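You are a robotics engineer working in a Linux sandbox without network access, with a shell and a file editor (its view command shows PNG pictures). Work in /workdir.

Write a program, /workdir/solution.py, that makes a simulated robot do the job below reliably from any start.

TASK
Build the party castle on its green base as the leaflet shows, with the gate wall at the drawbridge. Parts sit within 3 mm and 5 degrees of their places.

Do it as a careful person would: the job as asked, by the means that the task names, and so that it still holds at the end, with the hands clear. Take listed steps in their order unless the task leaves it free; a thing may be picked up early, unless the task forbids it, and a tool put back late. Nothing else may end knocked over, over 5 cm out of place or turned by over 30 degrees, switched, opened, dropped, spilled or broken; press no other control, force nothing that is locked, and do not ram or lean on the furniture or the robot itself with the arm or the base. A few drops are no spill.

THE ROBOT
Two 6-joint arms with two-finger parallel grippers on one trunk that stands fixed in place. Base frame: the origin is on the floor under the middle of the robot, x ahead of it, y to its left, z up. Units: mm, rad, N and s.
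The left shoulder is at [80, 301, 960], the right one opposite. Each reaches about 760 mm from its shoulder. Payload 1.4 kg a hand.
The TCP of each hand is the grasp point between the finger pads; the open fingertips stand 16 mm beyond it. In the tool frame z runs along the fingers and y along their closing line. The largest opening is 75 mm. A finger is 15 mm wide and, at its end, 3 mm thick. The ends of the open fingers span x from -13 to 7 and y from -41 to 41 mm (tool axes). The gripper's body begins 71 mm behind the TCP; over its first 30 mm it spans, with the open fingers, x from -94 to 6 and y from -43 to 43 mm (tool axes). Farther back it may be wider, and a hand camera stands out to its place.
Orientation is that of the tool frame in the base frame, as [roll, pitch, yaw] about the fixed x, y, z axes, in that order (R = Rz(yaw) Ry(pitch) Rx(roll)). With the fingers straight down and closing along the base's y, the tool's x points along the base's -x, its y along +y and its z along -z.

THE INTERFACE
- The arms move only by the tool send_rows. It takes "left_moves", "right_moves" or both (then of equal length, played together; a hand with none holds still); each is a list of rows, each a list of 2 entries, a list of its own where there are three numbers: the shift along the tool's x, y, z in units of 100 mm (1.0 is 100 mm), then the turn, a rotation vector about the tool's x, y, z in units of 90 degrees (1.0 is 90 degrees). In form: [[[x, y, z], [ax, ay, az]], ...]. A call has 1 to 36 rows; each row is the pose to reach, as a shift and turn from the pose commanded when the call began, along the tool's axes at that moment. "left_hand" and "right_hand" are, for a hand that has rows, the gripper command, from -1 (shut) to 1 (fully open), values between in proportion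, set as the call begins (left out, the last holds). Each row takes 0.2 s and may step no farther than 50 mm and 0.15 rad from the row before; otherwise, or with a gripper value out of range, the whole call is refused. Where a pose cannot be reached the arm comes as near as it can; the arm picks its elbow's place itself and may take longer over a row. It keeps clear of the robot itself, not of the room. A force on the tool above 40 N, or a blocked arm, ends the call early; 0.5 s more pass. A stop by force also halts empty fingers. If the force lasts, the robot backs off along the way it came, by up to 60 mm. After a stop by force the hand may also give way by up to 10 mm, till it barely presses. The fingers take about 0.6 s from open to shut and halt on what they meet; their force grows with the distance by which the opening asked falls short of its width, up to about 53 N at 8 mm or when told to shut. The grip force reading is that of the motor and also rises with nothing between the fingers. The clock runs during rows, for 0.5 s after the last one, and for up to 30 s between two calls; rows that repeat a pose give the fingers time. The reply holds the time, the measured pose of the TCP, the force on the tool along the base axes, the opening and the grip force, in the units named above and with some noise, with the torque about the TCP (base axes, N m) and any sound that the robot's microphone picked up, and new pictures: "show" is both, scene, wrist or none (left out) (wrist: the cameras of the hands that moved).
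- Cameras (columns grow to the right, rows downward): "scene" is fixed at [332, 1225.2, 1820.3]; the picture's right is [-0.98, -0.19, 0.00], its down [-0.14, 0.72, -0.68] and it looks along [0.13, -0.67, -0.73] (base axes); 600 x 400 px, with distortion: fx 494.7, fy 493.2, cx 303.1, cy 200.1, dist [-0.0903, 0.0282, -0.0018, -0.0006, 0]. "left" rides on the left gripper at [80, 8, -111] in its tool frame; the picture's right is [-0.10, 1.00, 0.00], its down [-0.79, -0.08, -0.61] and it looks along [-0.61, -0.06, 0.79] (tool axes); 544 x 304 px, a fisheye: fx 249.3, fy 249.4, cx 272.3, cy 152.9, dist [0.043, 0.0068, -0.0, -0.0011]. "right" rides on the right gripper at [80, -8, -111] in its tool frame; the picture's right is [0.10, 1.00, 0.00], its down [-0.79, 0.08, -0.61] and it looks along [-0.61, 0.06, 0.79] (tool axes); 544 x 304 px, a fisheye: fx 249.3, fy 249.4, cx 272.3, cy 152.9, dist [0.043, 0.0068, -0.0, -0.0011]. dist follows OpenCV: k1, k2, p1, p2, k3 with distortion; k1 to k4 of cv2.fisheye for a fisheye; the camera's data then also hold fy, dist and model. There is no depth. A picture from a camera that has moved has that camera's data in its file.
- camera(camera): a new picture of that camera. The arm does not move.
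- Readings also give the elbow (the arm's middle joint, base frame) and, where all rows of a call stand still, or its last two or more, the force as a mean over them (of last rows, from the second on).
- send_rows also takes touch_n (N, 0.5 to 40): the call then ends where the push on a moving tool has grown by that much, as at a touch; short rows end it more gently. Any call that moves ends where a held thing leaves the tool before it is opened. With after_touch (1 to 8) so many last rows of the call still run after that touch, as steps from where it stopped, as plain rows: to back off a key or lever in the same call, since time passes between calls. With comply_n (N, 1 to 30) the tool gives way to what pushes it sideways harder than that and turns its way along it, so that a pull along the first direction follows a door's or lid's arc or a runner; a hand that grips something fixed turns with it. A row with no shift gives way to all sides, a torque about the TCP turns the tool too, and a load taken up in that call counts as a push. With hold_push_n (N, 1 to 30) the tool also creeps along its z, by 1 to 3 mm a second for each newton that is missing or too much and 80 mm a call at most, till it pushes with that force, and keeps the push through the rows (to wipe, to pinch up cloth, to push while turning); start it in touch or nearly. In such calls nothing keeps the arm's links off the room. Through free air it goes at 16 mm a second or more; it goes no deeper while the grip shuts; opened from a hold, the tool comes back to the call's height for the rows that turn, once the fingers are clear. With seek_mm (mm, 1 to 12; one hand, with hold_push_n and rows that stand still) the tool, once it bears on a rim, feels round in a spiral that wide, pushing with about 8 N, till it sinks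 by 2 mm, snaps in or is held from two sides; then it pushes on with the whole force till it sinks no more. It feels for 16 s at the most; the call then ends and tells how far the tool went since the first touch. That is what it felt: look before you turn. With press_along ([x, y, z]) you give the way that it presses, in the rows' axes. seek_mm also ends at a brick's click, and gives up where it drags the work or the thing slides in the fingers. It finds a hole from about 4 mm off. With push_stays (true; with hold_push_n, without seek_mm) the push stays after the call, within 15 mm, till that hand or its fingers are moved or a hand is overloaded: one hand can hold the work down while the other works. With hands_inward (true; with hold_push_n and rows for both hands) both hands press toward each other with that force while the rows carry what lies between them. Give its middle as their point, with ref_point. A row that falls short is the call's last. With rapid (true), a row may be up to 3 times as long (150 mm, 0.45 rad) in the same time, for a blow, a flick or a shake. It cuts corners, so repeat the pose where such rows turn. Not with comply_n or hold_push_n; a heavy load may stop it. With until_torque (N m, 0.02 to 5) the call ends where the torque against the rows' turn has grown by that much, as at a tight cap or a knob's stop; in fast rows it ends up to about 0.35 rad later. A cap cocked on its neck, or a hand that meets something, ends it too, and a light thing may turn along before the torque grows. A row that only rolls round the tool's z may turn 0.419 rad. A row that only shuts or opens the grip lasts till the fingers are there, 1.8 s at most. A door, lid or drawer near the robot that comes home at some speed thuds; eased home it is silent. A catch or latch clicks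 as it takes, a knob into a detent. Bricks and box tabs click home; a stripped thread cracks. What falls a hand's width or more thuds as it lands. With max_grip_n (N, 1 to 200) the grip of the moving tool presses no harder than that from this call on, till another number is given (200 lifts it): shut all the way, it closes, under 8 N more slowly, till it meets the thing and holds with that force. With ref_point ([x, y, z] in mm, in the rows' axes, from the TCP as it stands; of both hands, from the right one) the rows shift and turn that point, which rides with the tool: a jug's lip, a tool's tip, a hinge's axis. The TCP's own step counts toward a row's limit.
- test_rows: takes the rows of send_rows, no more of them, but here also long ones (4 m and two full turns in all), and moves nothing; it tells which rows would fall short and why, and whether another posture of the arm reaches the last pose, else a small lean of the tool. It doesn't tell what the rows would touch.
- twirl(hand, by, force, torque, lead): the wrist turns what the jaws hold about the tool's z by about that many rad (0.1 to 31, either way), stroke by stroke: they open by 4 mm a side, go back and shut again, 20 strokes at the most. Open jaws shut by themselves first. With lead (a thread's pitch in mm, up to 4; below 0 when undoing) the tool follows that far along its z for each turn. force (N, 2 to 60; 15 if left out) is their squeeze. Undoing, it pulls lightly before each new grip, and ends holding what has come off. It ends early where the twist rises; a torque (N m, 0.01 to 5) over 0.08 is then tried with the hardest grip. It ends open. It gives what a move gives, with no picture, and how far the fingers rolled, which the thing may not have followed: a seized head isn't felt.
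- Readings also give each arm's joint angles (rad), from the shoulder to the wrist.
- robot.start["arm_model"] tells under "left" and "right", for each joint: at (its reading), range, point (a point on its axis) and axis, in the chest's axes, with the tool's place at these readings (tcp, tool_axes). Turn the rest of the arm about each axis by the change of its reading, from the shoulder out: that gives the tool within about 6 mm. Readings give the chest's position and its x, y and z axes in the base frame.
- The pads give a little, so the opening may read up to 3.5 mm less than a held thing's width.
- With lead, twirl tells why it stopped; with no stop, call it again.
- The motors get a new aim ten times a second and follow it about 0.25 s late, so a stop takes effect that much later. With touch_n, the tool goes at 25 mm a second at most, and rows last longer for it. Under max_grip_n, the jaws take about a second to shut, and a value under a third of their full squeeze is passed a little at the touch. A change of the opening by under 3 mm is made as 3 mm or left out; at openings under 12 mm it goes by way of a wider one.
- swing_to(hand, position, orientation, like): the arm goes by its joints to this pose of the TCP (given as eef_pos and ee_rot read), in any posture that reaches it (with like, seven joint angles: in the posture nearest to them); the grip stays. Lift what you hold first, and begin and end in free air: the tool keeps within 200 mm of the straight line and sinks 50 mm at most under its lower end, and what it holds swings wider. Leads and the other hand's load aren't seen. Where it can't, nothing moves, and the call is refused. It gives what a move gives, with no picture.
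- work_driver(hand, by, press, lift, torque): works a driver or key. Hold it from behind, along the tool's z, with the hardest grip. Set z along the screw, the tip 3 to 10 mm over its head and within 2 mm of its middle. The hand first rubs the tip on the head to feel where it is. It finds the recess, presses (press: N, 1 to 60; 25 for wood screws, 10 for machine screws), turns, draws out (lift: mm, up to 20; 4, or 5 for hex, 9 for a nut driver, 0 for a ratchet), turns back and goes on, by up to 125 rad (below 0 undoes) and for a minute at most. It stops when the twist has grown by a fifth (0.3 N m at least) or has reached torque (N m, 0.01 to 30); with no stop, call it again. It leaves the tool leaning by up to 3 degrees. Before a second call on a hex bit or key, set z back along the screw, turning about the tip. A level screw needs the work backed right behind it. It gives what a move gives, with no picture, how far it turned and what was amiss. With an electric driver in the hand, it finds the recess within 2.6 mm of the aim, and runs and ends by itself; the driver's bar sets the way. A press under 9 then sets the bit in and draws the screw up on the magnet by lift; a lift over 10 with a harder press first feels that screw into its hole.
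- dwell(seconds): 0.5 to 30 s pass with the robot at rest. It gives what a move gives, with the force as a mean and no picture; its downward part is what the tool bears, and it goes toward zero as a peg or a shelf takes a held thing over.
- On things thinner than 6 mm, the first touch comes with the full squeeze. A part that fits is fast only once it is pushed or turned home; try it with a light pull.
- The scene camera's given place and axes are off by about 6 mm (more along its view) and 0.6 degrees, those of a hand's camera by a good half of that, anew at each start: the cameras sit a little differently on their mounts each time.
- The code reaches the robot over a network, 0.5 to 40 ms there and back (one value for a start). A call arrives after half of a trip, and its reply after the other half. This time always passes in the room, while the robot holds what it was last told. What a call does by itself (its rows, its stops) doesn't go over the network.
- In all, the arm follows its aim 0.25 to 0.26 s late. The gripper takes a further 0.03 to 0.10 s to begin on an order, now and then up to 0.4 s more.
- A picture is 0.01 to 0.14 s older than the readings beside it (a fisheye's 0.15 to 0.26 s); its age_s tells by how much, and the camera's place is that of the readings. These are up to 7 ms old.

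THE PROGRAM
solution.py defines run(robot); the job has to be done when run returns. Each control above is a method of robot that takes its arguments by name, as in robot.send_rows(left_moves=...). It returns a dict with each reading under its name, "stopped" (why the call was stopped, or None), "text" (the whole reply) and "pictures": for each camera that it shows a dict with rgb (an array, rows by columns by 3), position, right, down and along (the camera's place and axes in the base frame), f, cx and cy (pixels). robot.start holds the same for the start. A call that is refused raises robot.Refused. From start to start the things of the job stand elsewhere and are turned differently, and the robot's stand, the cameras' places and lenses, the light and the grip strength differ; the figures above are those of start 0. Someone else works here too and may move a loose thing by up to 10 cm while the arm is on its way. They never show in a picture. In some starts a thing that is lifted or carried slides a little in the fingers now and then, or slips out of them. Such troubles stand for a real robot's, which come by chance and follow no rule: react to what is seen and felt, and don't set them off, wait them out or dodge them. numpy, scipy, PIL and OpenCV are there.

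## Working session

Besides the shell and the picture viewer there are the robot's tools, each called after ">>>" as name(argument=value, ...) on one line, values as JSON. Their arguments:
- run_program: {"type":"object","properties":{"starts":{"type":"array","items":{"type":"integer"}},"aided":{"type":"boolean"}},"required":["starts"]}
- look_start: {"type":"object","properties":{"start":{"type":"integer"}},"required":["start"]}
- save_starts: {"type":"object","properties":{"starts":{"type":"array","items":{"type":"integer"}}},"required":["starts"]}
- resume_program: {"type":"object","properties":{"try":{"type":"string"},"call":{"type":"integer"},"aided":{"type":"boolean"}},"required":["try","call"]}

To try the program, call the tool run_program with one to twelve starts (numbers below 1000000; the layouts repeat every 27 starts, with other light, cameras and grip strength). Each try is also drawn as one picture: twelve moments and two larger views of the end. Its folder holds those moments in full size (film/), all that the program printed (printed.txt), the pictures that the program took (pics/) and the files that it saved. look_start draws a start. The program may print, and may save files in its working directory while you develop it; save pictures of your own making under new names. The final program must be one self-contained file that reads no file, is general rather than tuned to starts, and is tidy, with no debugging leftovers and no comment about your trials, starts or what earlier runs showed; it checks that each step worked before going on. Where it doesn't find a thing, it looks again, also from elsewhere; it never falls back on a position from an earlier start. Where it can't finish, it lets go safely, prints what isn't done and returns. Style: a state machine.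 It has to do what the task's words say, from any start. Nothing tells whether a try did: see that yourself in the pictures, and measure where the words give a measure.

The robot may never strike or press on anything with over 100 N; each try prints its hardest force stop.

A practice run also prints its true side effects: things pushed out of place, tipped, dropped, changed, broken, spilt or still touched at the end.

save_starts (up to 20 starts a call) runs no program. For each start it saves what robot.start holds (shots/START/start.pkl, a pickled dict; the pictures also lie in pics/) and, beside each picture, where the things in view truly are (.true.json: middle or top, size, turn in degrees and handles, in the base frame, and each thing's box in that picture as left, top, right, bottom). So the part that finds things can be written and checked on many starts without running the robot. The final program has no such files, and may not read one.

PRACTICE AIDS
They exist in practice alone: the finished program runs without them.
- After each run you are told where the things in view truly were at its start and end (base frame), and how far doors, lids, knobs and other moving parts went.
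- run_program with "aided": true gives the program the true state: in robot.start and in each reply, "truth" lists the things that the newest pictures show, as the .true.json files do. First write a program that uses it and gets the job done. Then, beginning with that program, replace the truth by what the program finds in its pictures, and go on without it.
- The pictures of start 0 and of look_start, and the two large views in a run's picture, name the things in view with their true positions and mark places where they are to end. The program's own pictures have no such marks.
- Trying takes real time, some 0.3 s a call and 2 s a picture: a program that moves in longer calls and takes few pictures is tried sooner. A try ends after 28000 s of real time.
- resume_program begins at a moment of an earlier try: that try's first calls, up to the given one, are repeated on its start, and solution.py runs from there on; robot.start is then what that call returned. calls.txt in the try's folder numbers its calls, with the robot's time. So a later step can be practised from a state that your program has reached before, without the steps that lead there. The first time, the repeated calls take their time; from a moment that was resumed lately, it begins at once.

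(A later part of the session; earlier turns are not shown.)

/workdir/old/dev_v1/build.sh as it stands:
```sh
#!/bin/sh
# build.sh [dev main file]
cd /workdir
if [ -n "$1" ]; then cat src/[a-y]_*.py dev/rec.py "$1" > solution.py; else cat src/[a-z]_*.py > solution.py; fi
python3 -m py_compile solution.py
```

```bash
cd /workdir && ls runs | tail -30 && cat dev/build.sh && cat dev/sm.sh && cat dev/lg.sh && diff -rq src old/src_066; cmp solution.py old/solution_067.py
```

```text
065_start344
065_start345
065_start346
065_start347
065_start348
065_start349
066_start370
066_start372
067_start1000
067_start1001
067_start1002
067_start1003
067_start1004
067_start1005
067_start1006
067_start1007
067_start1008
067_start1009
067_start1010
067_start1011
068_start1000
068_start1008
068_start1009
069_start1000
070_start1000
071_start1000
072_start1000
072_start1008
072_start1009
072_start349
#!/bin/sh
# build.sh [dev main file]
cd /workdir
if [ -n "$1" ]; then cat src/[a-z]_*.py dev/keep.py "$@" > solution.py; else cat src/[a-z]_*.py > solution.py; fi
python3 -m py_compile solution.py
#!/bin/sh
# sm.sh RUN : summary of the logs
for d in /workdir/runs/$1*; do echo "$(basename $d) $(tail -1 $d/log.txt) shakes $(grep -c ' shake' $d/log.txt) dips $(grep -c ' dip ' $d/log.txt)"; grep -E "TROUBLE|SLID|GONE|ABSENT|TRULY|Error|PRINT [NT][oh]" $d/log.txt | grep -v "castle is built" | sed 's/  */ /g' | cut -c1-${2:-150} | head -${3:-8}; done
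#!/bin/sh
# lg.sh RUN from to
awk -v a=$2 -v b=$3 '$1>=a && $1<=b' /workdir/runs/$1/log.txt | sed -e "s/('tool-miss', array(/T/; s/('off', array(/off/; s/))//; s/,//g; s/  */ /g; s/\[ /[/g; s/ \]/]/g; s/^ //" | cut -d' ' -f1,3- | grep -v PRINT | cut -c1-${4:-170}
Files src/j_planning.py and old/src_066/j_planning.py differ
Files src/y_workshop.py and old/src_066/y_workshop.py differ
Files src/z_builder.py and old/src_066/z_builder.py differ
```

```bash
cd /workdir && diff -ru old/src_066 src | head -150
```

```text
diff -ru old/src_066/j_planning.py src/j_planning.py
--- old/src_066/j_planning.py	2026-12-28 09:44:43.348965374 +0000
+++ src/j_planning.py	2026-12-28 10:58:46.197352664 +0000
@@ -156,6 +156,8 @@
     costs[index] = (4 * ((12 - room) / 8.5) ** 2 + 10 * np.maximum(0, SNUG - room)
                     + 3 * np.maximum(0, 1 - slack / 0.3) ** 2 + 800 * np.maximum(0, -slack))[index]
     costs[index] += ((WIDE - berth(arm, castle, tools[index], opening)) / 8) ** 2
+    elbows = np.min(postures, 0)[index, 2]
+    costs[index] += 12 * np.maximum(0, 1 - (elbows - LOWEST[2]) / 0.3) ** 2  # a nearly straight arm is hard to steer
     return costs
 
 
diff -ru old/src_066/y_workshop.py src/y_workshop.py
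--- old/src_066/y_workshop.py	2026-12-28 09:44:43.349052924 +0000
+++ src/y_workshop.py	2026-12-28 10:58:46.198109645 +0000
@@ -270,6 +270,8 @@
             own = [(x, y, TABLE + 40) for x, y in spots if (y - 40) * arm.sign > 0]
             if own:
                 self.park(arm.other)
+                if arm.opening > 3:  # the fingers may still stand round something
+                    self.park(arm)
                 arm.grip(0, 1, max_grip_n=10)
             for spot in own:
                 views += self.look_down(arm, spot, 80, (270, 400))
diff -ru old/src_066/z_builder.py src/z_builder.py
--- old/src_066/z_builder.py	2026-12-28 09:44:43.349022104 +0000
+++ src/z_builder.py	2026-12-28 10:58:46.199477007 +0000
@@ -200,7 +200,7 @@
         self.failures[part, arm, id(take.grasp)] += 1
         level = abs(part.pose[2, :3]).max() > 0.9999 and part.kind != "flag"
         belief = Belief(part, spread([5, 5, 2], [0.7 if level else 4] * 2 + [0.1 if "roof" in part.kind else 4]))
-        planned, doubts = self.berth(), self.failures[part.kind]
+        planned, doubts = self.margins(), self.failures[part.kind]
         if self.views:
             self.confirm(part, self.views, belief)
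         self.move(arm, arm.calibration.backward(backed_off(part.pose @ take.tool, BACK_OFF)))
@@ -210,7 +210,7 @@
                 self.failures[part.kind] += 1
                 self.back_off(arm)
                 return self.forget([part])
-            if self.berth() < min(planned - 4, 8):
+            if (self.margins() < np.minimum(planned - (4, 0.02), (8, -0.01))).any():
                 self.back_off(arm)
                 return self.choose
             arm.line(backed_off(part.pose @ take.tool, distance), pace)
@@ -236,9 +236,12 @@
         self.failures[part.kind] = 0
         return self.choose
 
-    def berth(self):
-        """How far the hand will keep from the castle, as the part is now seen to lie."""
-        return berth(self.arm, list(self.placed.values()), (self.part.pose @ self.take.tool)[None], self.take.opening)[0]
+    def margins(self):
+        """How far the hand will keep from the castle, and the joints from their limits, as the part is now seen to lie."""
+        arm, tool = self.arm, self.part.pose @ self.take.tool
+        postures = arm.calibration.backward(np.array([tool, backed_off(tool, 20), shifted(tool, Z * self.take.lift)]))
+        return np.array([berth(arm, list(self.placed.values()), tool[None], self.take.opening)[0],
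+                         arm.calibration.leeway(postures).min()])
 
     def holding(self):
         return -3.6 < self.arm.opening - self.take.grasp.width < 1.0
```

```bash
cd /workdir && dev/sm.sh 072 200 12; wc -l runs/072_start1008/log.txt; dev/lg.sh 072_start1008 440 760 200 | head -230
```

```text
072_start1000 1104   1758 END placed 16 troubles 0 cpu 169 shakes 84 dips 21
 430 667 TRULY MOVED castle wall [585. 64. 779.]
072_start1008 1139   1868 END placed 16 troubles 7 cpu 189 shakes 59 dips 19
 400 668 SLID [ 0.3 -0.6 -5.8 -0.9 -2.1 -0.5] 34:34/123:139 5.5 true [11 5 -1] L1 Y1
 476 777 TROUBLE stopped in row 5 (left hand): the held thing left the tool; the commanded pose is now the measured one 
 484 791 TRULY MOVED tower roof [723. 501. 748.]
 554 913 TROUBLE the fingers stop at 48.2 mm on the purple roof 
 560 926 TRULY MOVED castle flag [573. 263. 769.]
 575 945 TROUBLE the fingers stop at 61.4 mm on the blue roof 
 581 957 TRULY MOVED tower roof [723. 496. 748.]
 697 1127 TROUBLE the blue roof doesn't sit in the fingers as it should 
 715 1154 TROUBLE the blue roof doesn't sit in the fingers as it should 
 734 1184 TROUBLE the blue roof doesn't sit in the fingers as it should 
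 739 1200 TROUBLE left hand out of reach, approached as far as the arm can: row 1 (row 1: the arm can't take that pose from this posture; short by 0.0 mm and 0.052 rad) 
 941 1500 SLID [ 5. 2.7 0.1 -0.7 0.3 -0.1] 47:54/73:75 4.0 true [ 9 4 -1] L1 Y-3
072_start1009  876   1397 END placed 16 troubles 2 cpu 154 shakes 43 dips 17
 171 332 SLID [ 1.2 2.1 -30.9 0.1 -0.6 -0.5] 221:221 43.8 true [6 4 1] L0 Y-0
 533 838 TROUBLE the front left roof doesn't go in 
 732 1140 TROUBLE no free way for the left arm 
072_start349 1047   1705 END placed 16 troubles 0 cpu 161 shakes 69 dips 19
 264 462 SLID [ 8.6 4.9 -1.5 4.3 -6.1 -0.1] 19:31 43.7 true [ 4 0 -5] L92 Y-17
 434 710 TRULY MOVED castle wall [527. 120. 779.]
794 runs/072_start1008/log.txt
440 shake [4]
442 castle base 0:0/36:48 [0. 0.1 0.] part 20:21/120:121 cam 1.9 0.5 true [10 5 0] L2 Y1
442 miss [1.07 0.37 0.04 0.07 0.11] h 16.8 hold [1. 0.1 2. -0. -0.3 0.1]
443 shake [4 6]
445 castle base 0:0/36:49 [0.1 -0.1 0.] part 19:21/122:123 cam 1.9 0.9 true [10 4 0] L2 Y1
445 miss [0.5 0.17 0.02 0.01 0.24] h 15.4 hold [1.1 0. 1.8 -0.1 -0.4 -0.]
446 dip F [-3.8 -2. 0.9]
448 castle base 15:19/37:49 [0.2 0. -0.] part 20:20/130:131 cam 0.6 1.0 off [-0.1 0.4 89.4 0.1 0.5 -0.1] true [10 4 0] L0 Y1
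448 PUSH_HOME
451 castle base 0:0/0:1 [-0.1 -0.3 -0.1] part 0:0/37:38 cam 0.9 1.3 off [-0.3 -0.8 0.8 0.2 -0.2 0.1] true [9 4 -1] L0 Y1
452 grip 24.0 -> 24.4 F [2.5 1.3 1.]
453 CHECK_PLACE
455 castle base 8:11/0:1 [0.2 -0.1 0.] part 16:16/44:52 cam 0.7 1.0 off [-0.5 -0. 0.1 0.8 -0.3 -1.] true [10 4 0] L0 Y2
455 CHOOSE
455 -> front right roof [655 391 757] left pinch [0. 0. 11.7] tilt 30 in part 30 skew 0 open 75.0 rest None cpu 1
455 APPROACH
460 GRASP
460 confirm blue roof True [1.3 -1.5 0. 0.1 -0.6 -0.] 89:93 T[-81.5 -74.8 166.1 -19.8 9.9 12.1] true [7 7 0] L0
462 confirm blue roof True [0.1 -0.6 0.2 0.1 -0.3 0.] 88:93/87:92 T[-18.8 -6. 51.3 -1.1 0.8 -0.] true [7 8 0] L0
464 confirm blue roof True [0.3 1.2 0.1 0. 0. 0.] 88:93/88:92/88:93 T[-7.5 -2.6 24.1 -0.3 -0.3 0.1] true [7 6 0] L0
466 confirm blue roof True [0.2 -1. -0.4 -0.1 0.2 -0.] 88:93/87:92/87:93/80:80 T[1.1 -0.4 6.7 0.2 -0.8 0.1] true [7 7 0] L0
472 trim F [14.7 2.1 -2.4]
473 grip 0 -> 52.4 F [8.2 0.3 -0.5]
475 grip 0 -> 52.4 F [-3.8 -0.7 -2.5] sag 3.6
475 CHOOSE
475 CARRY
476 TROUBLE stopped in row 5 (left hand): the held thing left the tool; the commanded pose is now the measured one 
476 RECOVER
479 CHOOSE
479 INSPECT
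484 TRULY MOVED tower roof [723. 501. 748.]
494 seen None 61:72/93:121/14:27/109:124 true [11 4 0] L0 Y0
494 seen front left tower 236:252/121:127/122:138/167:177 [-0.4 -0.4 -0.1 -0.1 0.2 0.6] true [12 5 0] L0 Y-0
494 seen front right tower 86:128/28:28/23:24/123:137 [0.1 -0.2 0. -0.1 -0.2 0.] true [11 5 0] L0 Y0
494 seen back right tower 94:96/156:176/128:129/12:12 [-0.2 0.4 -0.2 -0.1 0. -0.5] true [10 4 0] L0 Y1
494 seen back left tower 203:224/215:250/229:252/163:171 [0.1 -0.1 0. 0. -0.1 -1.1] true [11 4 0] L0 Y0
494 seen back wall 3:4/50:63/71:73/74:77 [0.1 0.5 -0. -0.2 0.1 0.8] true [11 4 0] L0 Y0
494 seen left wall 65:65/74:81/5:9/80:80 [-0.7 -0.6 0.1 -0.2 -0. -0.2] true [11 4 0] L0 Y0
494 seen right wall 1:2/107:112/0:0/69:71 [0.1 0.2 0.1 -0. -0. -0.1] true [8 4 0] L0 Y0
494 seen gate 28:33/41:41/44:45/68:81 [-0.3 -0.2 -0.1 0.7 -0.2 0.3] true [11 4 0] L0 Y1
494 CHOOSE
494 TAKE_STOCK
499 found blue roof[714 479 769]L7 [('leaflet' [734 433]) ('rack' [456 -254]) ('stand' [471 356])] missing {}
499 CHOOSE
499 -> front right roof [378 425 766] left pinch [0. 0. 11.7] tilt 30 in part 30 skew 0 open 75.0 rest None cpu 1
499 APPROACH
502 GRASP
502 confirm blue roof True [0.2 -0.8 -0.6 -0.1 -0.3 0.] 92:92 T[-42.8 31.5 169.9 19.6 3. -9.] true [8 5 0] L0
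504 confirm blue roof True [-0.1 1.8 0.5 -0.1 -0.3 0.] 92:92/91:91 T[-16.6 6.5 49.4 0. 0.9 0.3] true [8 3 0] L0
506 confirm blue roof True [-0.5 -1.6 0.4 -0.2 -0.1 -0.] 92:92/93:93/74:77 T[-8.1 1.1 15.4 -0.2 0.8 0.] true [9 4 -1] L0
508 confirm blue roof True [0.4 0.2 -0.5 0.1 0. 0.] 92:92/89:89/74:77/63:63 T[1.5 1.8 0.9 -0.2 -0.2 0.1] true [9 4 0] L0
510 trim F [0.6 2.2 1.8]
511 grip 0 -> 52.6 F [-0.7 -0.3 2.1]
513 grip 0 -> 52.6 F [1.1 -0.5 -3.] sag -2.5
513 CHOOSE
513 CARRY
514 POST_OBSERVER
517 LINE_UP
519 castle base 7:10/44:51 [-0.5 -0.2 -0.1] part 68:70/34:34 cam 0.9 1.4 true [10 5 0] L1
520 shake_to F [-3.5 1.5 0.3]
522 castle base 10:20/42:47 [-0.4 -0.2 -0.1] part 67:70/32:35 cam 1.1 1.1 true [10 5 0] L1
522 miss [-1.47 4.25 0.13 0.28 0.05] h 11.5 hold [-1.8 -0. 0.2 -0. 1.3 0.1]
523 shake [4 5]
525 castle base 9:18/42:47 [-0.2 -0.1 -0.] part 69:70/34:36 cam 1.1 1.3 true [11 6 -1] L2
525 miss [0.35 0.39 -0.89 -0.09 -0.35] h 12.1 hold [-1.9 -0.1 0.3 0. 1.2 0.1]
526 dip F [-8. 3.5 0.3]
528 castle base 14:25/42:47 [-0.2 -0.2 -0.] part 69:70/35:36 cam 1.4 1.3 off [-0.5 0.7 4.7 -1.2 0.5 -90.4] true [11 6 0] L1
528 PUSH_HOME
531 castle base 15:26/42:47 [-0.1 -0.3 -0.] part 69:70/32:35 cam 2.1 1.6 off [-0.5 0.2 0.7 -0.2 1.1 -90.1] true [11 6 0] L1
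532 grip 72.0 -> 71.5 F [6. -0.9 1.4]
533 CHECK_PLACE
535 castle base 7:10/43:47 [-0.2 -0.7 -0.1] part 86:92/71:81 cam 1.7 2.0 off [-0.3 0.1 0.7 -0.4 -0.2 -0.6] true [11 7 0] L0
535 CHOOSE
535 -> back right roof [678 -378 757] right pinch [0. 0. 12.13] tilt 38 in part 38 skew 0 open 75.0 rest None cpu 1
535 APPROACH
540 GRASP
540 confirm purple roof True [-0.7 0. -1.3 0. 0.2 0.] 87:93 T[-65.9 -51.5 171. -24. 10.7 12.5] true [13 8 1] L0
542 confirm purple roof True [0.3 0.2 0.9 -0.4 0.1 0.] 86:93/90:94 T[-19.1 2.6 46.4 0.5 1. 0.2] true [12 7 0] L0
544 confirm purple roof True [0.9 -0.1 0.1 0.1 0.2 -0.] 86:93/90:94/79:81 T[-5.1 0.4 20.4 -0.1 -0.3 0.] true [11 8 0] L0
546 confirm purple roof True [-0.9 -0.4 0.4 -0.1 -0.1 0.] 87:93/90:94/79:81/61:61 T[3.9 -0.6 5.4 -0.1 -0.6 -0.2] true [12 8 0] L0
552 trim F [-11.2 2.1 1.4]
553 grip 0 -> 48.2 F [-9.8 2. 2.4]
554 grip 0 -> 48.2 F [-7.9 1.7 2.5]
554 TROUBLE the fingers stop at 48.2 mm on the purple roof 
554 RECOVER
556 CHOOSE
556 -> back left roof [714 479 769] left pinch [0. 0. 12.5] tilt 50 in part 52 skew 0 open 75.0 rest None cpu 1
556 APPROACH
560 TRULY MOVED castle flag [573. 263. 769.]
561 GRASP
561 confirm blue roof True [2.1 3.5 -1.4 4.1 -7.3 -0.] 44:92 T[-99.2 8. 174.8 6.7 23.2 -3.3] true [10 20 -20] L115
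563 confirm blue roof True [4.7 -0.9 -6. -2.7 3.3 -0.] 41:93/39:78 T[-29.9 -5.7 53.3 2.6 -2.8 -0.] true [4 20 -14] L115
565 confirm blue roof None [0. 0. 0. 0. 0. 0.] 26:93/13:61/8:75 T[-7.3 -1. 23.7 0.3 -0.5 0.2] true [4 20 -14] L115
567 confirm blue roof None [0. 0. 0. 0. 0. 0.] 22:92/5:61/4:74/0:74 T[4.9 1.5 12.9 0.5 -1.2 0.2] true [4 20 -14] L115
573 trim F [6.9 1.8 -3.7]
574 grip 0 -> 61.4 F [9.2 2.5 -0.2]
575 grip 0 -> 61.4 F [9.7 3.4 -0.2]
575 TROUBLE the fingers stop at 61.4 mm on the blue roof 
575 RECOVER
577 CHOOSE
577 -> back right roof [678 -379 757] right pinch [0. 0. 12.4] tilt 45 in part 45 skew 0 open 75.0 rest None cpu 1
577 APPROACH
581 TRULY MOVED tower roof [723. 496. 748.]
582 GRASP
582 confirm purple roof True [2.1 4.1 -1.3 -0.1 0.4 0.] 90:92 T[-110.6 20.3 178.1 0.5 15.7 7.] true [12 5 1] L0
584 confirm purple roof True [-1.4 -1. 1.2 0.1 0.1 -0.] 92:92/82:92 T[-23.4 -1.2 52.6 -0.2 0.3 -0.] true [13 6 0] L0
586 confirm purple roof True [-0.2 0.2 -0.1 0.1 -0.3 0.] 91:92/83:92/79:79 T[-7.7 -3.6 24.7 -0.1 0.3 -0.2] true [14 6 0] L0
588 confirm purple roof True [-0.2 0. 0. 0.1 -0.2 -0.] 91:92/83:92/79:79/74:75 T[0.1 -1.5 4.4 -0.3 0.1 -0.] true [14 6 0] L0
594 trim F [-0.9 0.3 -1.5]
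595 grip 0 -> 53.0 F [1.9 -0.6 0.4]
597 grip 0 -> 53.0 F [10.6 -1.2 -3.8] sag 10.4
597 CHOOSE
597 CARRY
598 POST_OBSERVER
601 LINE_UP
603 castle base 0:7/133:165 [0.1 0. -0.] part 73:73/40:41 cam 2.4 2.3 true [11 6 -1] L0
604 shake_to F [-1.6 -2.4 -0.1]
606 castle base 0:7/131:164 [0.1 0.2 -0.] part 73:73/38:38 cam 2.7 2.8 true [11 6 -1] L1
606 miss [-3.29 0.35 -0.19 0.56 0.44] h 14.0 hold [1.5 0.1 0.2 -0. -0.2 0.]
607 shake [4 5 6]
609 castle base 0:7/133:164 [0.1 -0. 0.] part 73:73/39:39 cam 2.1 2.4 true [11 6 -1] L1
609 miss [-0.53 0.75 0.19 -0.32 -0.42] h 12.9 hold [1.5 0.1 0.2 -0. -0.3 0.1]
610 dip F [-6.3 -10.5 -0.1]
612 castle base 1:7/129:165 [-0.1 0.2 -0.] part 70:73/38:38 cam 2.3 2.7 off [-0.9 0.2 6.8 -0.4 0.6 -75.2] true [11 6 -1] L0
612 PUSH_HOME
615 castle base 0:0/131:164 [0.4 -0.1 -0.] part 67:69/34:34 cam 2.6 2.7 off [-0.4 -0.3 0.7 0.3 -0.1 -75.2] true [11 5 -1] L0
616 grip 72.0 -> 72.2 F [4.2 7.4 0.9]
617 CHECK_PLACE
619 castle base 0:8/131:164 [0.2 0.1 0.1] part 81:83/53:54 cam 2.3 3.0 off [-0.4 -0.1 0.7 0.3 0.2 -0.6] true [11 5 -1] L0
619 CHOOSE
619 -> front left roof [366 -322 766] right pinch [0. 0. 11.7] tilt 30 in part 30 skew 0 open 75.0 rest None cpu 1
619 APPROACH
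624 GRASP
624 confirm purple roof True [0.4 -0.9 0.9 -0.6 0. -0.] 75:75 T[29.5 76.2 185.9 27.2 -16.8 -12.3] true [14 5 -2] L0
626 confirm purple roof True [2.2 0.7 -0.7 -0.1 -0.4 0.] 74:75/90:94 T[-5.8 15.8 52.8 0.2 0.9 0.1] true [12 4 -1] L0
628 confirm purple roof True [-0.2 -0.3 0. 0.1 -0.1 0.] 74:75/86:91/67:77 T[-1.5 6.1 19.9 0.3 0.3 0.] true [12 4 -1] L0
630 confirm purple roof True [-0.4 1.1 -0.5 0.2 0.1 0.] 74:75/74:77/68:77/62:63 T[-1.2 1.8 0.8 0.1 -0. 0.1] true [13 3 0] L0
636 trim F [4.9 0.7 -3.2]
637 grip 0 -> 52.1 F [4.6 0.4 -1.]
639 grip 0 -> 52.1 F [1. 0.7 -3.1] sag 0.3
639 CHOOSE
639 CARRY
640 POST_OBSERVER
643 LINE_UP
645 castle base 46:69/77:88 [0.2 0.6 0.1] part 71:71/33:36 cam 1.2 0.6 true [12 6 0] L1
646 shake_to F [-0.9 -0.7 0.3]
648 castle base 57:81/77:87 [-0. 0.5 0.] part 71:71/30:33 cam 1.2 0.5 true [12 5 0] L3
648 miss [0.54 -3.31 -0.62 0.22 -0.13] h 12.6 hold [-0.3 0. -0.8 0.1 3.1 -0.1]
649 shake [4 5 6]
651 castle base 60:83/81:92 [0. 0.4 0.1] part 71:71/33:33 cam 1.2 0.6 true [12 5 0] L4
651 miss [-0.19 -0.29 0.43 0.14 0.92] h 13.9 hold [-0.5 0.1 -0.6 0. 2.7 -0.1]
652 dip F [-4.9 -1.8 -0.2]
654 castle base 60:87/79:92 [0.1 0.1 0.] part 70:70/30:32 cam 1.1 0.5 off [-0.8 -0.4 7.1 0.3 0.1 0.8] true [12 5 -1] L3
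654 PUSH_HOME
657 castle base 50:79/79:89 [0. 0.2 0.1] part 57:57/29:29 cam 0.9 0.4 off [-0.6 -0.2 0.6 -1. 0.7 -0.1] true [12 5 0] L0
658 grip 72.0 -> 72.2 F [-6.2 -3.9 1.]
659 CHECK_PLACE
661 castle base 42:66/79:89 [0.3 -0. -0.1] part 87:94/57:61 cam 0.8 0.2 off [-0.4 0.1 0.8 0.6 -0.3 0.8] true [11 5 -1] L0
661 CHOOSE
661 -> back left roof [719 481 762] left pinch [0. 0. 12.4] tilt 48 in part 45 skew 0 open 75.0 rest None cpu 0
661 APPROACH
666 GRASP
666 confirm blue roof True [1. -4.3 0.1 5.8 -6.7 -0.] 54:93 T[-102.9 -54.5 190.1 -22.4 14.3 1.9] true [6 22 -14] L115
668 confirm blue roof True [-2.5 -0. 2.3 -1.2 2.1 0.] 50:93/38:80 T[-25.6 -11. 44.8 1. -1.7 -0.2] true [7 21 -16] L115
670 confirm blue roof True [-3.2 -0. 1.2 -1.6 0.6 -0.] 44:92/40:79/33:61 T[-4.1 -3.1 22.5 1.7 -1.4 0.1] true [10 21 -18] L115
672 confirm blue roof None [0. 0. 0. 0. 0. 0.] 38:92/21:78/17:60/15:74 T[4.6 2.2 12.1 0.3 -1.3 -0.1] true [10 21 -18] L115
678 trim F [-4.4 -0.7 -1.6]
679 grip 0 -> 54.8 F [3. 0.5 0.5]
681 grip 0 -> 54.8 F [7.3 0.9 -4.2] sag 10.6
681 CHOOSE
681 CARRY
682 POST_OBSERVER
685 LINE_UP
687 hold [3. -0. 1.6 -4.6 -7.4 -0.1] 25:56/17:39 54.8 true [21 9 -23] L128
687 castle base 0:6/53:65 [0.3 -0.1 0.1] part 23:55/16:40 cam 0.3 0.8 true [21 10 -22] L128
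687 POST_OBSERVER
690 LINE_UP
692 castle base 0:5/43:44 [0.1 0.4 -0.1] part 22:73/21:39 cam 0.6 1.5 true [20 11 -20] L128
692 POST_OBSERVER
695 LINE_UP
697 hold [4.4 -1.2 0.6 -3.8 -8.2 -0.] 22:56/9:55 54.8 true [21 9 -22] L128
697 castle base 0:5/12:13 [-0.4 0.4 -0.1] part 23:57/11:56 cam 0.8 2.1 true [21 9 -22] L128
697 TROUBLE the blue roof doesn't sit in the fingers as it should 
697 RECOVER
699 CHOOSE
699 CARRY
700 POST_OBSERVER
703 LINE_UP
705 hold [1.7 0.1 3.6 -5.6 -11. -0.1] 22:73/18:30 54.6 true [24 7 -24] L128
705 castle base 0:5/44:57 [-0.1 -0.5 0.1] part 21:74/14:29 cam 1.0 1.0 true [25 8 -25] L128
705 POST_OBSERVER
708 LINE_UP
710 hold [3.8 -0.9 0.7 -3.9 -7. -0.] 26:56/15:35 54.6 true [21 9 -22] L128
710 castle base 0:11/44:54 [0.4 0.3 -0.1] part 22:55/12:36 cam 1.2 0.8 true [21 11 -21] L128
710 POST_OBSERVER
713 LINE_UP
715 castle base 0:5/12:12 [-0.2 0.3 0.] part 27:72/11:48 cam 1.6 0.3 true [21 10 -21] L128
715 TROUBLE the blue roof doesn't sit in the fingers as it should 
715 RECOVER
717 CHOOSE
717 CARRY
718 POST_OBSERVER
721 LINE_UP
723 castle base 0:11/96:121 [0.1 -0.4 0.1] part 25:72/25:44 cam 0.6 1.0 true [22 10 -20] L128
724 shake_to F [-2. 2.6 -0.4]
726 castle base 0:5/98:121 [-0.2 -0.4 -0.] part 21:71/26:43 cam 1.2 1.0 true [22 10 -21] L128
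726 miss [-2.75 2.24 0.17 0.53 -0.29] h 10.7 hold [1.2 0.2 -0.2 0.2 1.2 -0.3]
727 shake [4 6]
729 castle base 0:5/95:120 [-0.3 -0.5 -0.] part 25:72/22:44 cam 1.3 0.6 true [23 9 -21] L128
729 POST_OBSERVER
732 LINE_UP
734 hold [4. -1.3 -0.5 -3.3 -2.5 -0.2] 20:70/31:81 53.9 true [21 9 -20] L128
734 castle base 0:5/89:95 [-0.2 0.3 -0.1] part 22:71/31:81 cam 1.2 1.8 true [21 10 -20] L128
734 TROUBLE the blue roof doesn't sit in the fingers as it should 
734 RECOVER
736 SET_DOWN
739 TROUBLE left hand out of reach approached as far as the arm can: row 1 (row 1: the arm can't take that pose from this posture; short by 0.0 mm and 0.052 rad) 
739 RECOVER
741 CHOOSE
741 -> back left roof [427 439 774] left pinch [0. 0. 10.37] tilt 18 in part 15 skew 0 open 75.0 rest None cpu 0
741 APPROACH
745 GRASP
745 confirm blue roof True [-0.8 1.1 1.7 0.4 1.7 0.] 30:57 T[7.9 -39.3 183.4 -8.8 -11.8 2.2] true [4 17 -19] L114
747 confirm blue roof False [0. 0. 0. 0. 0. 0.] 29:58/27:92 T[-2.1 -9.8 52.5 -0.7 -0.2 0.5] true [4 17 -19] L114
748 CHOOSE
748 TAKE_STOCK
755 found blue roof[424 454 757]L116 [('leaflet' [734 433]) ('rack' [456 -254]) ('stand' [471 356])] missing {}
755 CHOOSE
755 -> back left roof [424 454 757] left pinch [0. 0. 11.78] tilt 42 in part 75 skew 0 open 75.0 rest None cpu 0
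755 APPROACH
```

```bash
cd /workdir && wc -l src/*.py && cat src/i_finding.py
```

```text
   103 src/a_geometry.py
   244 src/b_shapes.py
   245 src/c_vision.py
   125 src/d_arm.py
    81 src/e_calibration.py
   163 src/f_space.py
   203 src/g_driver.py
   233 src/i_finding.py
   297 src/j_planning.py
   368 src/y_workshop.py
   540 src/z_builder.py
  2602 total


# ---------------------------------------------------------------- finding things


class Thing(Body):
    """A part of the castle, or a fixture."""

    def __init__(self, kind, pose):
        super().__init__(pose, SHAPES[kind])
        self.kind = kind
        self.stance = None  # its pose in the base's frame, once it is in its place


def paint_of(view, paint):
    return likeness(view.image, PAINT_TABLE[PAINT_NAMES.index(paint)])


def agreement(sightings, body):
    """How many of a body's edge points are found where they should be, and what share of those in view that is."""
    own = [sighting for sighting in sightings if sighting.body is body]
    count = sum(sighting.agreeing() for sighting in own)
    return count, count / max(1, sum(len(sighting.points) for sighting in own))


def shown(sightings, body, least=0.3):
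    """Whether a body is found where it should be: not if clearly less than the `least` share of its edges are.
    None if too little of it is in view to tell."""
    own = [sighting for sighting in sightings if sighting.body is body]
    count, total = sum(sighting.agreeing() for sighting in own), sum(len(sighting.points) for sighting in own)
    return False if count < least * total - 14 else True if count >= max(22, 0.42 * total) else None


def spot_base(view):
    """The base's pose, flat on the table, from one picture that shows nearly all of it; or None."""
    mask = cv2.morphologyEx((paint_of(view, "green") > 0.5).astype(np.uint8), cv2.MORPH_OPEN, np.ones((3, 3)))
    _, labels, sizes, _ = cv2.connectedComponentsWithStats(cv2.dilate(mask, np.ones((9, 9))))
    found = []
    for label in np.argsort(-sizes[1:, cv2.CC_STAT_AREA])[:3] + 1:
        pixels = np.argwhere((labels == label) & (mask > 0))[:, ::-1]
        middle, sides, angle = cv2.minAreaRect(view.on_level(pixels, BASE_TOP - 3)[:, :2].astype(np.float32))
        if min(sides) < 150 or max(sides) > 300:
            continue
        for quarter in range(4):
            base = Thing("base", standing(*middle, BASE_TOP, (angle + 90 * quarter) * DEG))
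            sightings, _ = fit([view], [base], [Belief(base, spread(25, [3, 3, 8]))], reaches=(20, 12, 8, 4, 2, 1.5))
            found.append((*agreement(sightings, base), base.pose))
    count, share, pose = max(found, key=lambda entry: entry[0], default=(0, 0, None))
    return standing(*pose[:2, 3], BASE_TOP, yaw_of(pose)) if count > 100 and share > 0.55 else None


def locate(thing, views, others, weight, reaches):
    """Fits one thing to the nearest pictures that show it; returns its agreement with them."""
    probes = apply(thing.pose, LOOKS[thing.kind].corners)
    near = sorted(views, key=lambda view: norm(view.pose[:3, 3] - thing.centre))
    used = [copy.copy(view) for view in itertools.islice((view for view in near if view.shows(probes).mean() > 0.4), 7)]
    beliefs = [Belief(thing, weight)] + [Belief(view, spread(0.7, 0.15)) for view in used]
    sightings = fit(used, [thing], beliefs, others, reaches)[0]
    count, share = agreement(sightings, thing)
    return count - 0.7 * max((sighting.agreeing() for sighting in sightings), default=0), share


# How each kind is picked out: its paint, the corners of a convex patch of that, and the ways that it may rest,
# each as its lean, the heights over the table and the turns to try.
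Look = collections.namedtuple("Look", "paint corners rests")
WALL_RESTS = [(0, (9,), range(0, 180, 12)), (90, (4, 20), range(0, 360, 20))]
ROOF_RESTS = [(0, (0, 9, 18), (0,)), (15, (0,), range(0, 360, 45)), (116, (4, 18), range(0, 360, 30))]
FLAG_RESTS = [(0, (7,), range(0, 360, 15)), (90, (4, 18), range(0, 360, 20)), (-90, (4, 18), range(0, 360, 20))]
LOOKS = {
    "base": Look("green", rectangle((-105, 105), (-110, 110)), []),
    "tower": Look("cream", box((-22, 22), (-22, 22), (0, TOWER_HEIGHT)).corners, []),
    "wall": Look("grey", box((-WALL_HALF, WALL_HALF), (-3, 3), (0, WALL_HEIGHT - 4)).corners, WALL_RESTS),
    "gate": Look("pink", box((-WALL_HALF, WALL_HALF), (-3, 3), (0, GATE_HEIGHT - 4)).corners, WALL_RESTS),
    "blue roof": Look("blue", SHAPES["blue roof"].corners[::4], ROOF_RESTS),
    "purple roof": Look("purple", SHAPES["purple roof"].corners[::4], ROOF_RESTS),
    "flag": Look("yellow", SHAPES["flag"].solids[1].corners, FLAG_RESTS),
    "rack": Look("board", rectangle((-139, 139), (-134, 134), BOARD_HEIGHT), []),
    "stand": Look("board", rectangle((-139, 139), (-134, 134), BOARD_HEIGHT), []),
    "leaflet": Look("green", apply(PAGE, PAGE_PATCHES[0]), [(0, (0,), range(-40, 41, 3))]),
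}
HOLDERS = {"rack": (("wall", "gate"), RACK_PLACES), "stand": (("flag",), STAND_PLACES)}
FIXTURES = ("leaflet", *HOLDERS)
COMPASS = np.array(circle(1, 0, 12))[:, :2]
WINDOW_SPOTS = np.array([apply(turn(Z, quarter * math.pi / 2), (side * WINDOW_MIDDLE, -TOWER_HALF, np.mean(WINDOW_HEIGHTS)))
                         for quarter in range(4) for side in (-1, 1)])


def placed_at(poses, points):
    return np.asarray(points, float) @ poses[:, :3, :3].transpose(0, 2, 1) + poses[:, None, :3, 3]


def read_off(view, values, pixels):
    """A map's values at pixels, and which of those the picture shows."""
    columns, rows = np.moveaxis(np.clip(np.round(pixels), 0, view.size - 1).astype(int), -1, 0)
    return values[rows, columns], view.contains(pixels) & view.open_pixels[rows, columns]


def filling(views, maps, poses, corners):
    """How well the paint in the pictures fills the outline of a convex patch at each pose, and ends there."""
    places = placed_at(poses, corners)
    total, count = np.zeros(len(poses)), np.zeros(len(poses))
    outward = np.vstack([COMPASS, unit(COMPASS + np.roll(COMPASS, 1, 0))])
    for view, values in zip(views, maps):
        near = np.flatnonzero(view.shows(places.mean(1)) & (norm(places.mean(1) - view.pose[:3, 3]) < 600))
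        pixels = view.project(places[near])
        rim = np.take_along_axis(pixels, (pixels @ COMPASS.T).argmax(1)[..., None], 1)
        rim = np.hstack([rim, (rim + np.roll(rim, 1, 1)) / 2])
        inside, seen = read_off(view, values, 0.75 * rim + 0.25 * rim.mean(1, keepdims=True))
        outside = read_off(view, values, rim + 4 * outward)[0]
        total[near] += (inside * (1 - 0.7 * outside) * seen).mean(1)
        count[near] += seen.mean(1)
    return total / (count + 1)


def blobs(view, values, least, most):
    """The middles of the patches in a map that have between so many pixels."""
    _, _, sizes, middles = cv2.connectedComponentsWithStats(((values > 0.5) & view.open_pixels).astype(np.uint8))
    return middles[1:][(sizes[1:, cv2.CC_STAT_AREA] >= least) & (sizes[1:, cv2.CC_STAT_AREA] <= most)]


def resting(kind, lean):
    """The pose of a thing that is tipped about its x axis by so many degrees and rests on the level z = 0."""
    pose = turn(X, lean * DEG)
    return shifted(pose, -Z * apply(pose, SHAPES[kind].corners)[:, 2].min())


def blob_guesses(kind, views, maps):
    """Poses that put the middle of a thing's paint on the middle of a patch, for each way that it may rest."""
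    rests = np.reshape([standing(0, 0, TABLE + height, yaw * DEG) @ resting(kind, lean)
                        for lean, heights, yaws in LOOKS[kind].rests for height in heights for yaw in yaws], (-1, 4, 4))
    middles = placed_at(rests, LOOKS[kind].corners).mean(1)
    for view, values in zip(views, maps):
        for pixel in blobs(view, values, 15 if kind == "flag" else 150, 30000):
            poses = rests.copy()
            poses[:, :3, 3] += view.on_level(pixel, middles[:, 2]) - middles
            yield from poses


def window_map(view):
    """Where a picture has small patches that are more purple than the cream round them."""
    logs = np.log(view.image + 4)
    blue = cv2.GaussianBlur(logs[..., 2] - logs[..., 1], (0, 0), 0.8)
    peaks = cv2.morphologyEx(blue, cv2.MORPH_TOPHAT, np.ones((15, 15)))
    return ramp(peaks, 0.2, 0.12) * ramp(blue, 0.03, 0.1) * (logs[..., 0] > logs[..., 1] + 0.03)


def tower_guesses(views, maps):
    """Poses of a tower, upright, leaning or lying, whose upper face has its windows on two patches."""
    middle = WINDOW_SPOTS[:2].mean(0)
    for view, values in zip(views, maps):
        pixels = blobs(view, values, 5, 700)
        for lean in (0, 25, 55, 78, 90, 105):
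            rest = shifted(resting("tower", -lean), Z * (TABLE + 4))
            places = view.on_level(pixels, apply(rest, middle)[2])
            gaps = places[:, None] - places
            for i, j in np.argwhere(abs(norm(gaps) - 2 * WINDOW_MIDDLE) < 4.5):
                pose = turn(Z, math.atan2(gaps[i, j, 1], gaps[i, j, 0])) @ rest
                pose = shifted(pose, (places[i] + places[j]) / 2 - apply(pose, middle))
                if apply(inverse(pose), view.pose[:3, 3])[1] < -2 * TOWER_HALF:
                    yield pose


def peg_guesses(views):
    """Poses of an upright tower that has its peg on a small wooden patch; seen from above it shows no windows."""
    for view in views:
        for pixel, height in itertools.product(blobs(view, paint_of(view, "wood"), 30, 700), (0, BOARD_HEIGHT)):
            x, y, _ = view.on_level(pixel, TABLE + height + TOWER_HEIGHT + 0.7 * PEG_HEIGHT)
            yield from (standing(x, y, TABLE + height, yaw * DEG) for yaw in range(0, 90, 15))


def holder_guesses(kind, known):
    """Poses of a part in each place of its holder, or of a holder round each of its parts."""
    for holder, (kinds, places) in HOLDERS.items():
        for thing, place in itertools.product(known, places):
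            if thing.kind == holder and kind in kinds:
                yield thing.pose @ place
            elif thing.kind in kinds and kind == holder:
                for pose in (thing.pose @ turn(Z, half) @ inverse(place) for half in (0, math.pi)):
                    yield standing(*pose[:2, 3], TABLE, yaw_of(pose))


def guesses(kind, views, known):
    """Likely poses of a thing of this kind, the likeliest first."""
    maps = [paint_of(view, LOOKS[kind].paint) for view in views]
    windows = [window_map(view) for view in views] if kind == "tower" else []
    held = list(holder_guesses(kind, known))
    marked = [*tower_guesses(views, windows), *peg_guesses(views)] if windows else []
    poses = np.reshape([*held, *blob_guesses(kind, views, maps), *marked], (-1, 4, 4))
    favour = 0.3 * (np.arange(len(poses)) < len(held))
    kept = (abs(poses[:, 0, 3] - 510) < 390) & (abs(poses[:, 1, 3] - 100) < 700)
    poses = poses[kept]
    scores = filling(views, maps, poses, LOOKS[kind].corners) + favour[kept]
    if kind == "leaflet":
        scores += filling(views, maps, poses, apply(PAGE, PAGE_PATCHES[1]))
    if windows:
        hits, seen = zip(*(read_off(view, cv2.dilate(values, np.ones((5, 5))), view.project(placed_at(poses, WINDOW_SPOTS)))
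                           for view, values in zip(views, windows)))
        scores += (np.array(hits) * seen).sum((0, 2)) / (np.sum(seen, (0, 2)) + 8)
    order = np.argsort(-scores)
    return poses[order[scores[order] > 0.15]]


def overlap(thing, other):
    """Whether two things would be in the same place; thin ones need not meet for that, and boards only count among themselves."""
    if (thing.kind in HOLDERS) != (other.kind in HOLDERS):
        return False
    cores = [apply(body.pose, 0.7 * body.shape.edges[::8, :3] + 0.3 * body.shape.centre) for body in (thing, other)]
    near = 6 if thing.kind == other.kind and thing.kind in ("wall", "flag") else -4
    return min(thing.distance(cores[1]).min(), other.distance(cores[0]).min()) < near


def search(kind, count, views, known, least):
    """Up to so many things of a kind that the pictures show, with the `least` share of their edges, besides the known ones."""
    found, tried = [], []
    weight = spread([10, 10, 0.5], [0.1, 0.1, 6]) if kind in FIXTURES else spread(8, 10)
    for pose in guesses(kind, views, known):
        thing, corners = Thing(kind, pose), apply(pose, LOOKS[kind].corners)
        if any(norm(corners[:, None] - earlier).min(1).max() < 9 for earlier in tried):
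            continue
        if any(overlap(thing, other) for other in known) or sum(overlap(thing, entry[2]) for entry in found) >= 3:
            continue
        tried.append(corners)
        points, share = locate(thing, views, known, weight, (24, 16) * (kind == "leaflet") + (10, 6, 3, 1.5))
        sunk = TABLE - thing.corners[:, 2].min()
        if points > 30 and share > least and sunk < 8 and not any(overlap(thing, other) for other in known):
            found.append((points * share ** 2, share, thing))
        best = []
        for _, share, thing in sorted(found, key=lambda entry: -entry[0]):
            if len(best) < count and not any(overlap(thing, other) for _, other in best):
                best.append((share, thing))
        if len(tried) >= (2 + 2 * count if sum(share > 0.8 for share, _ in best) == count else 14 + 6 * count):
            break
    return [thing for _, thing in best] if tried else []
```

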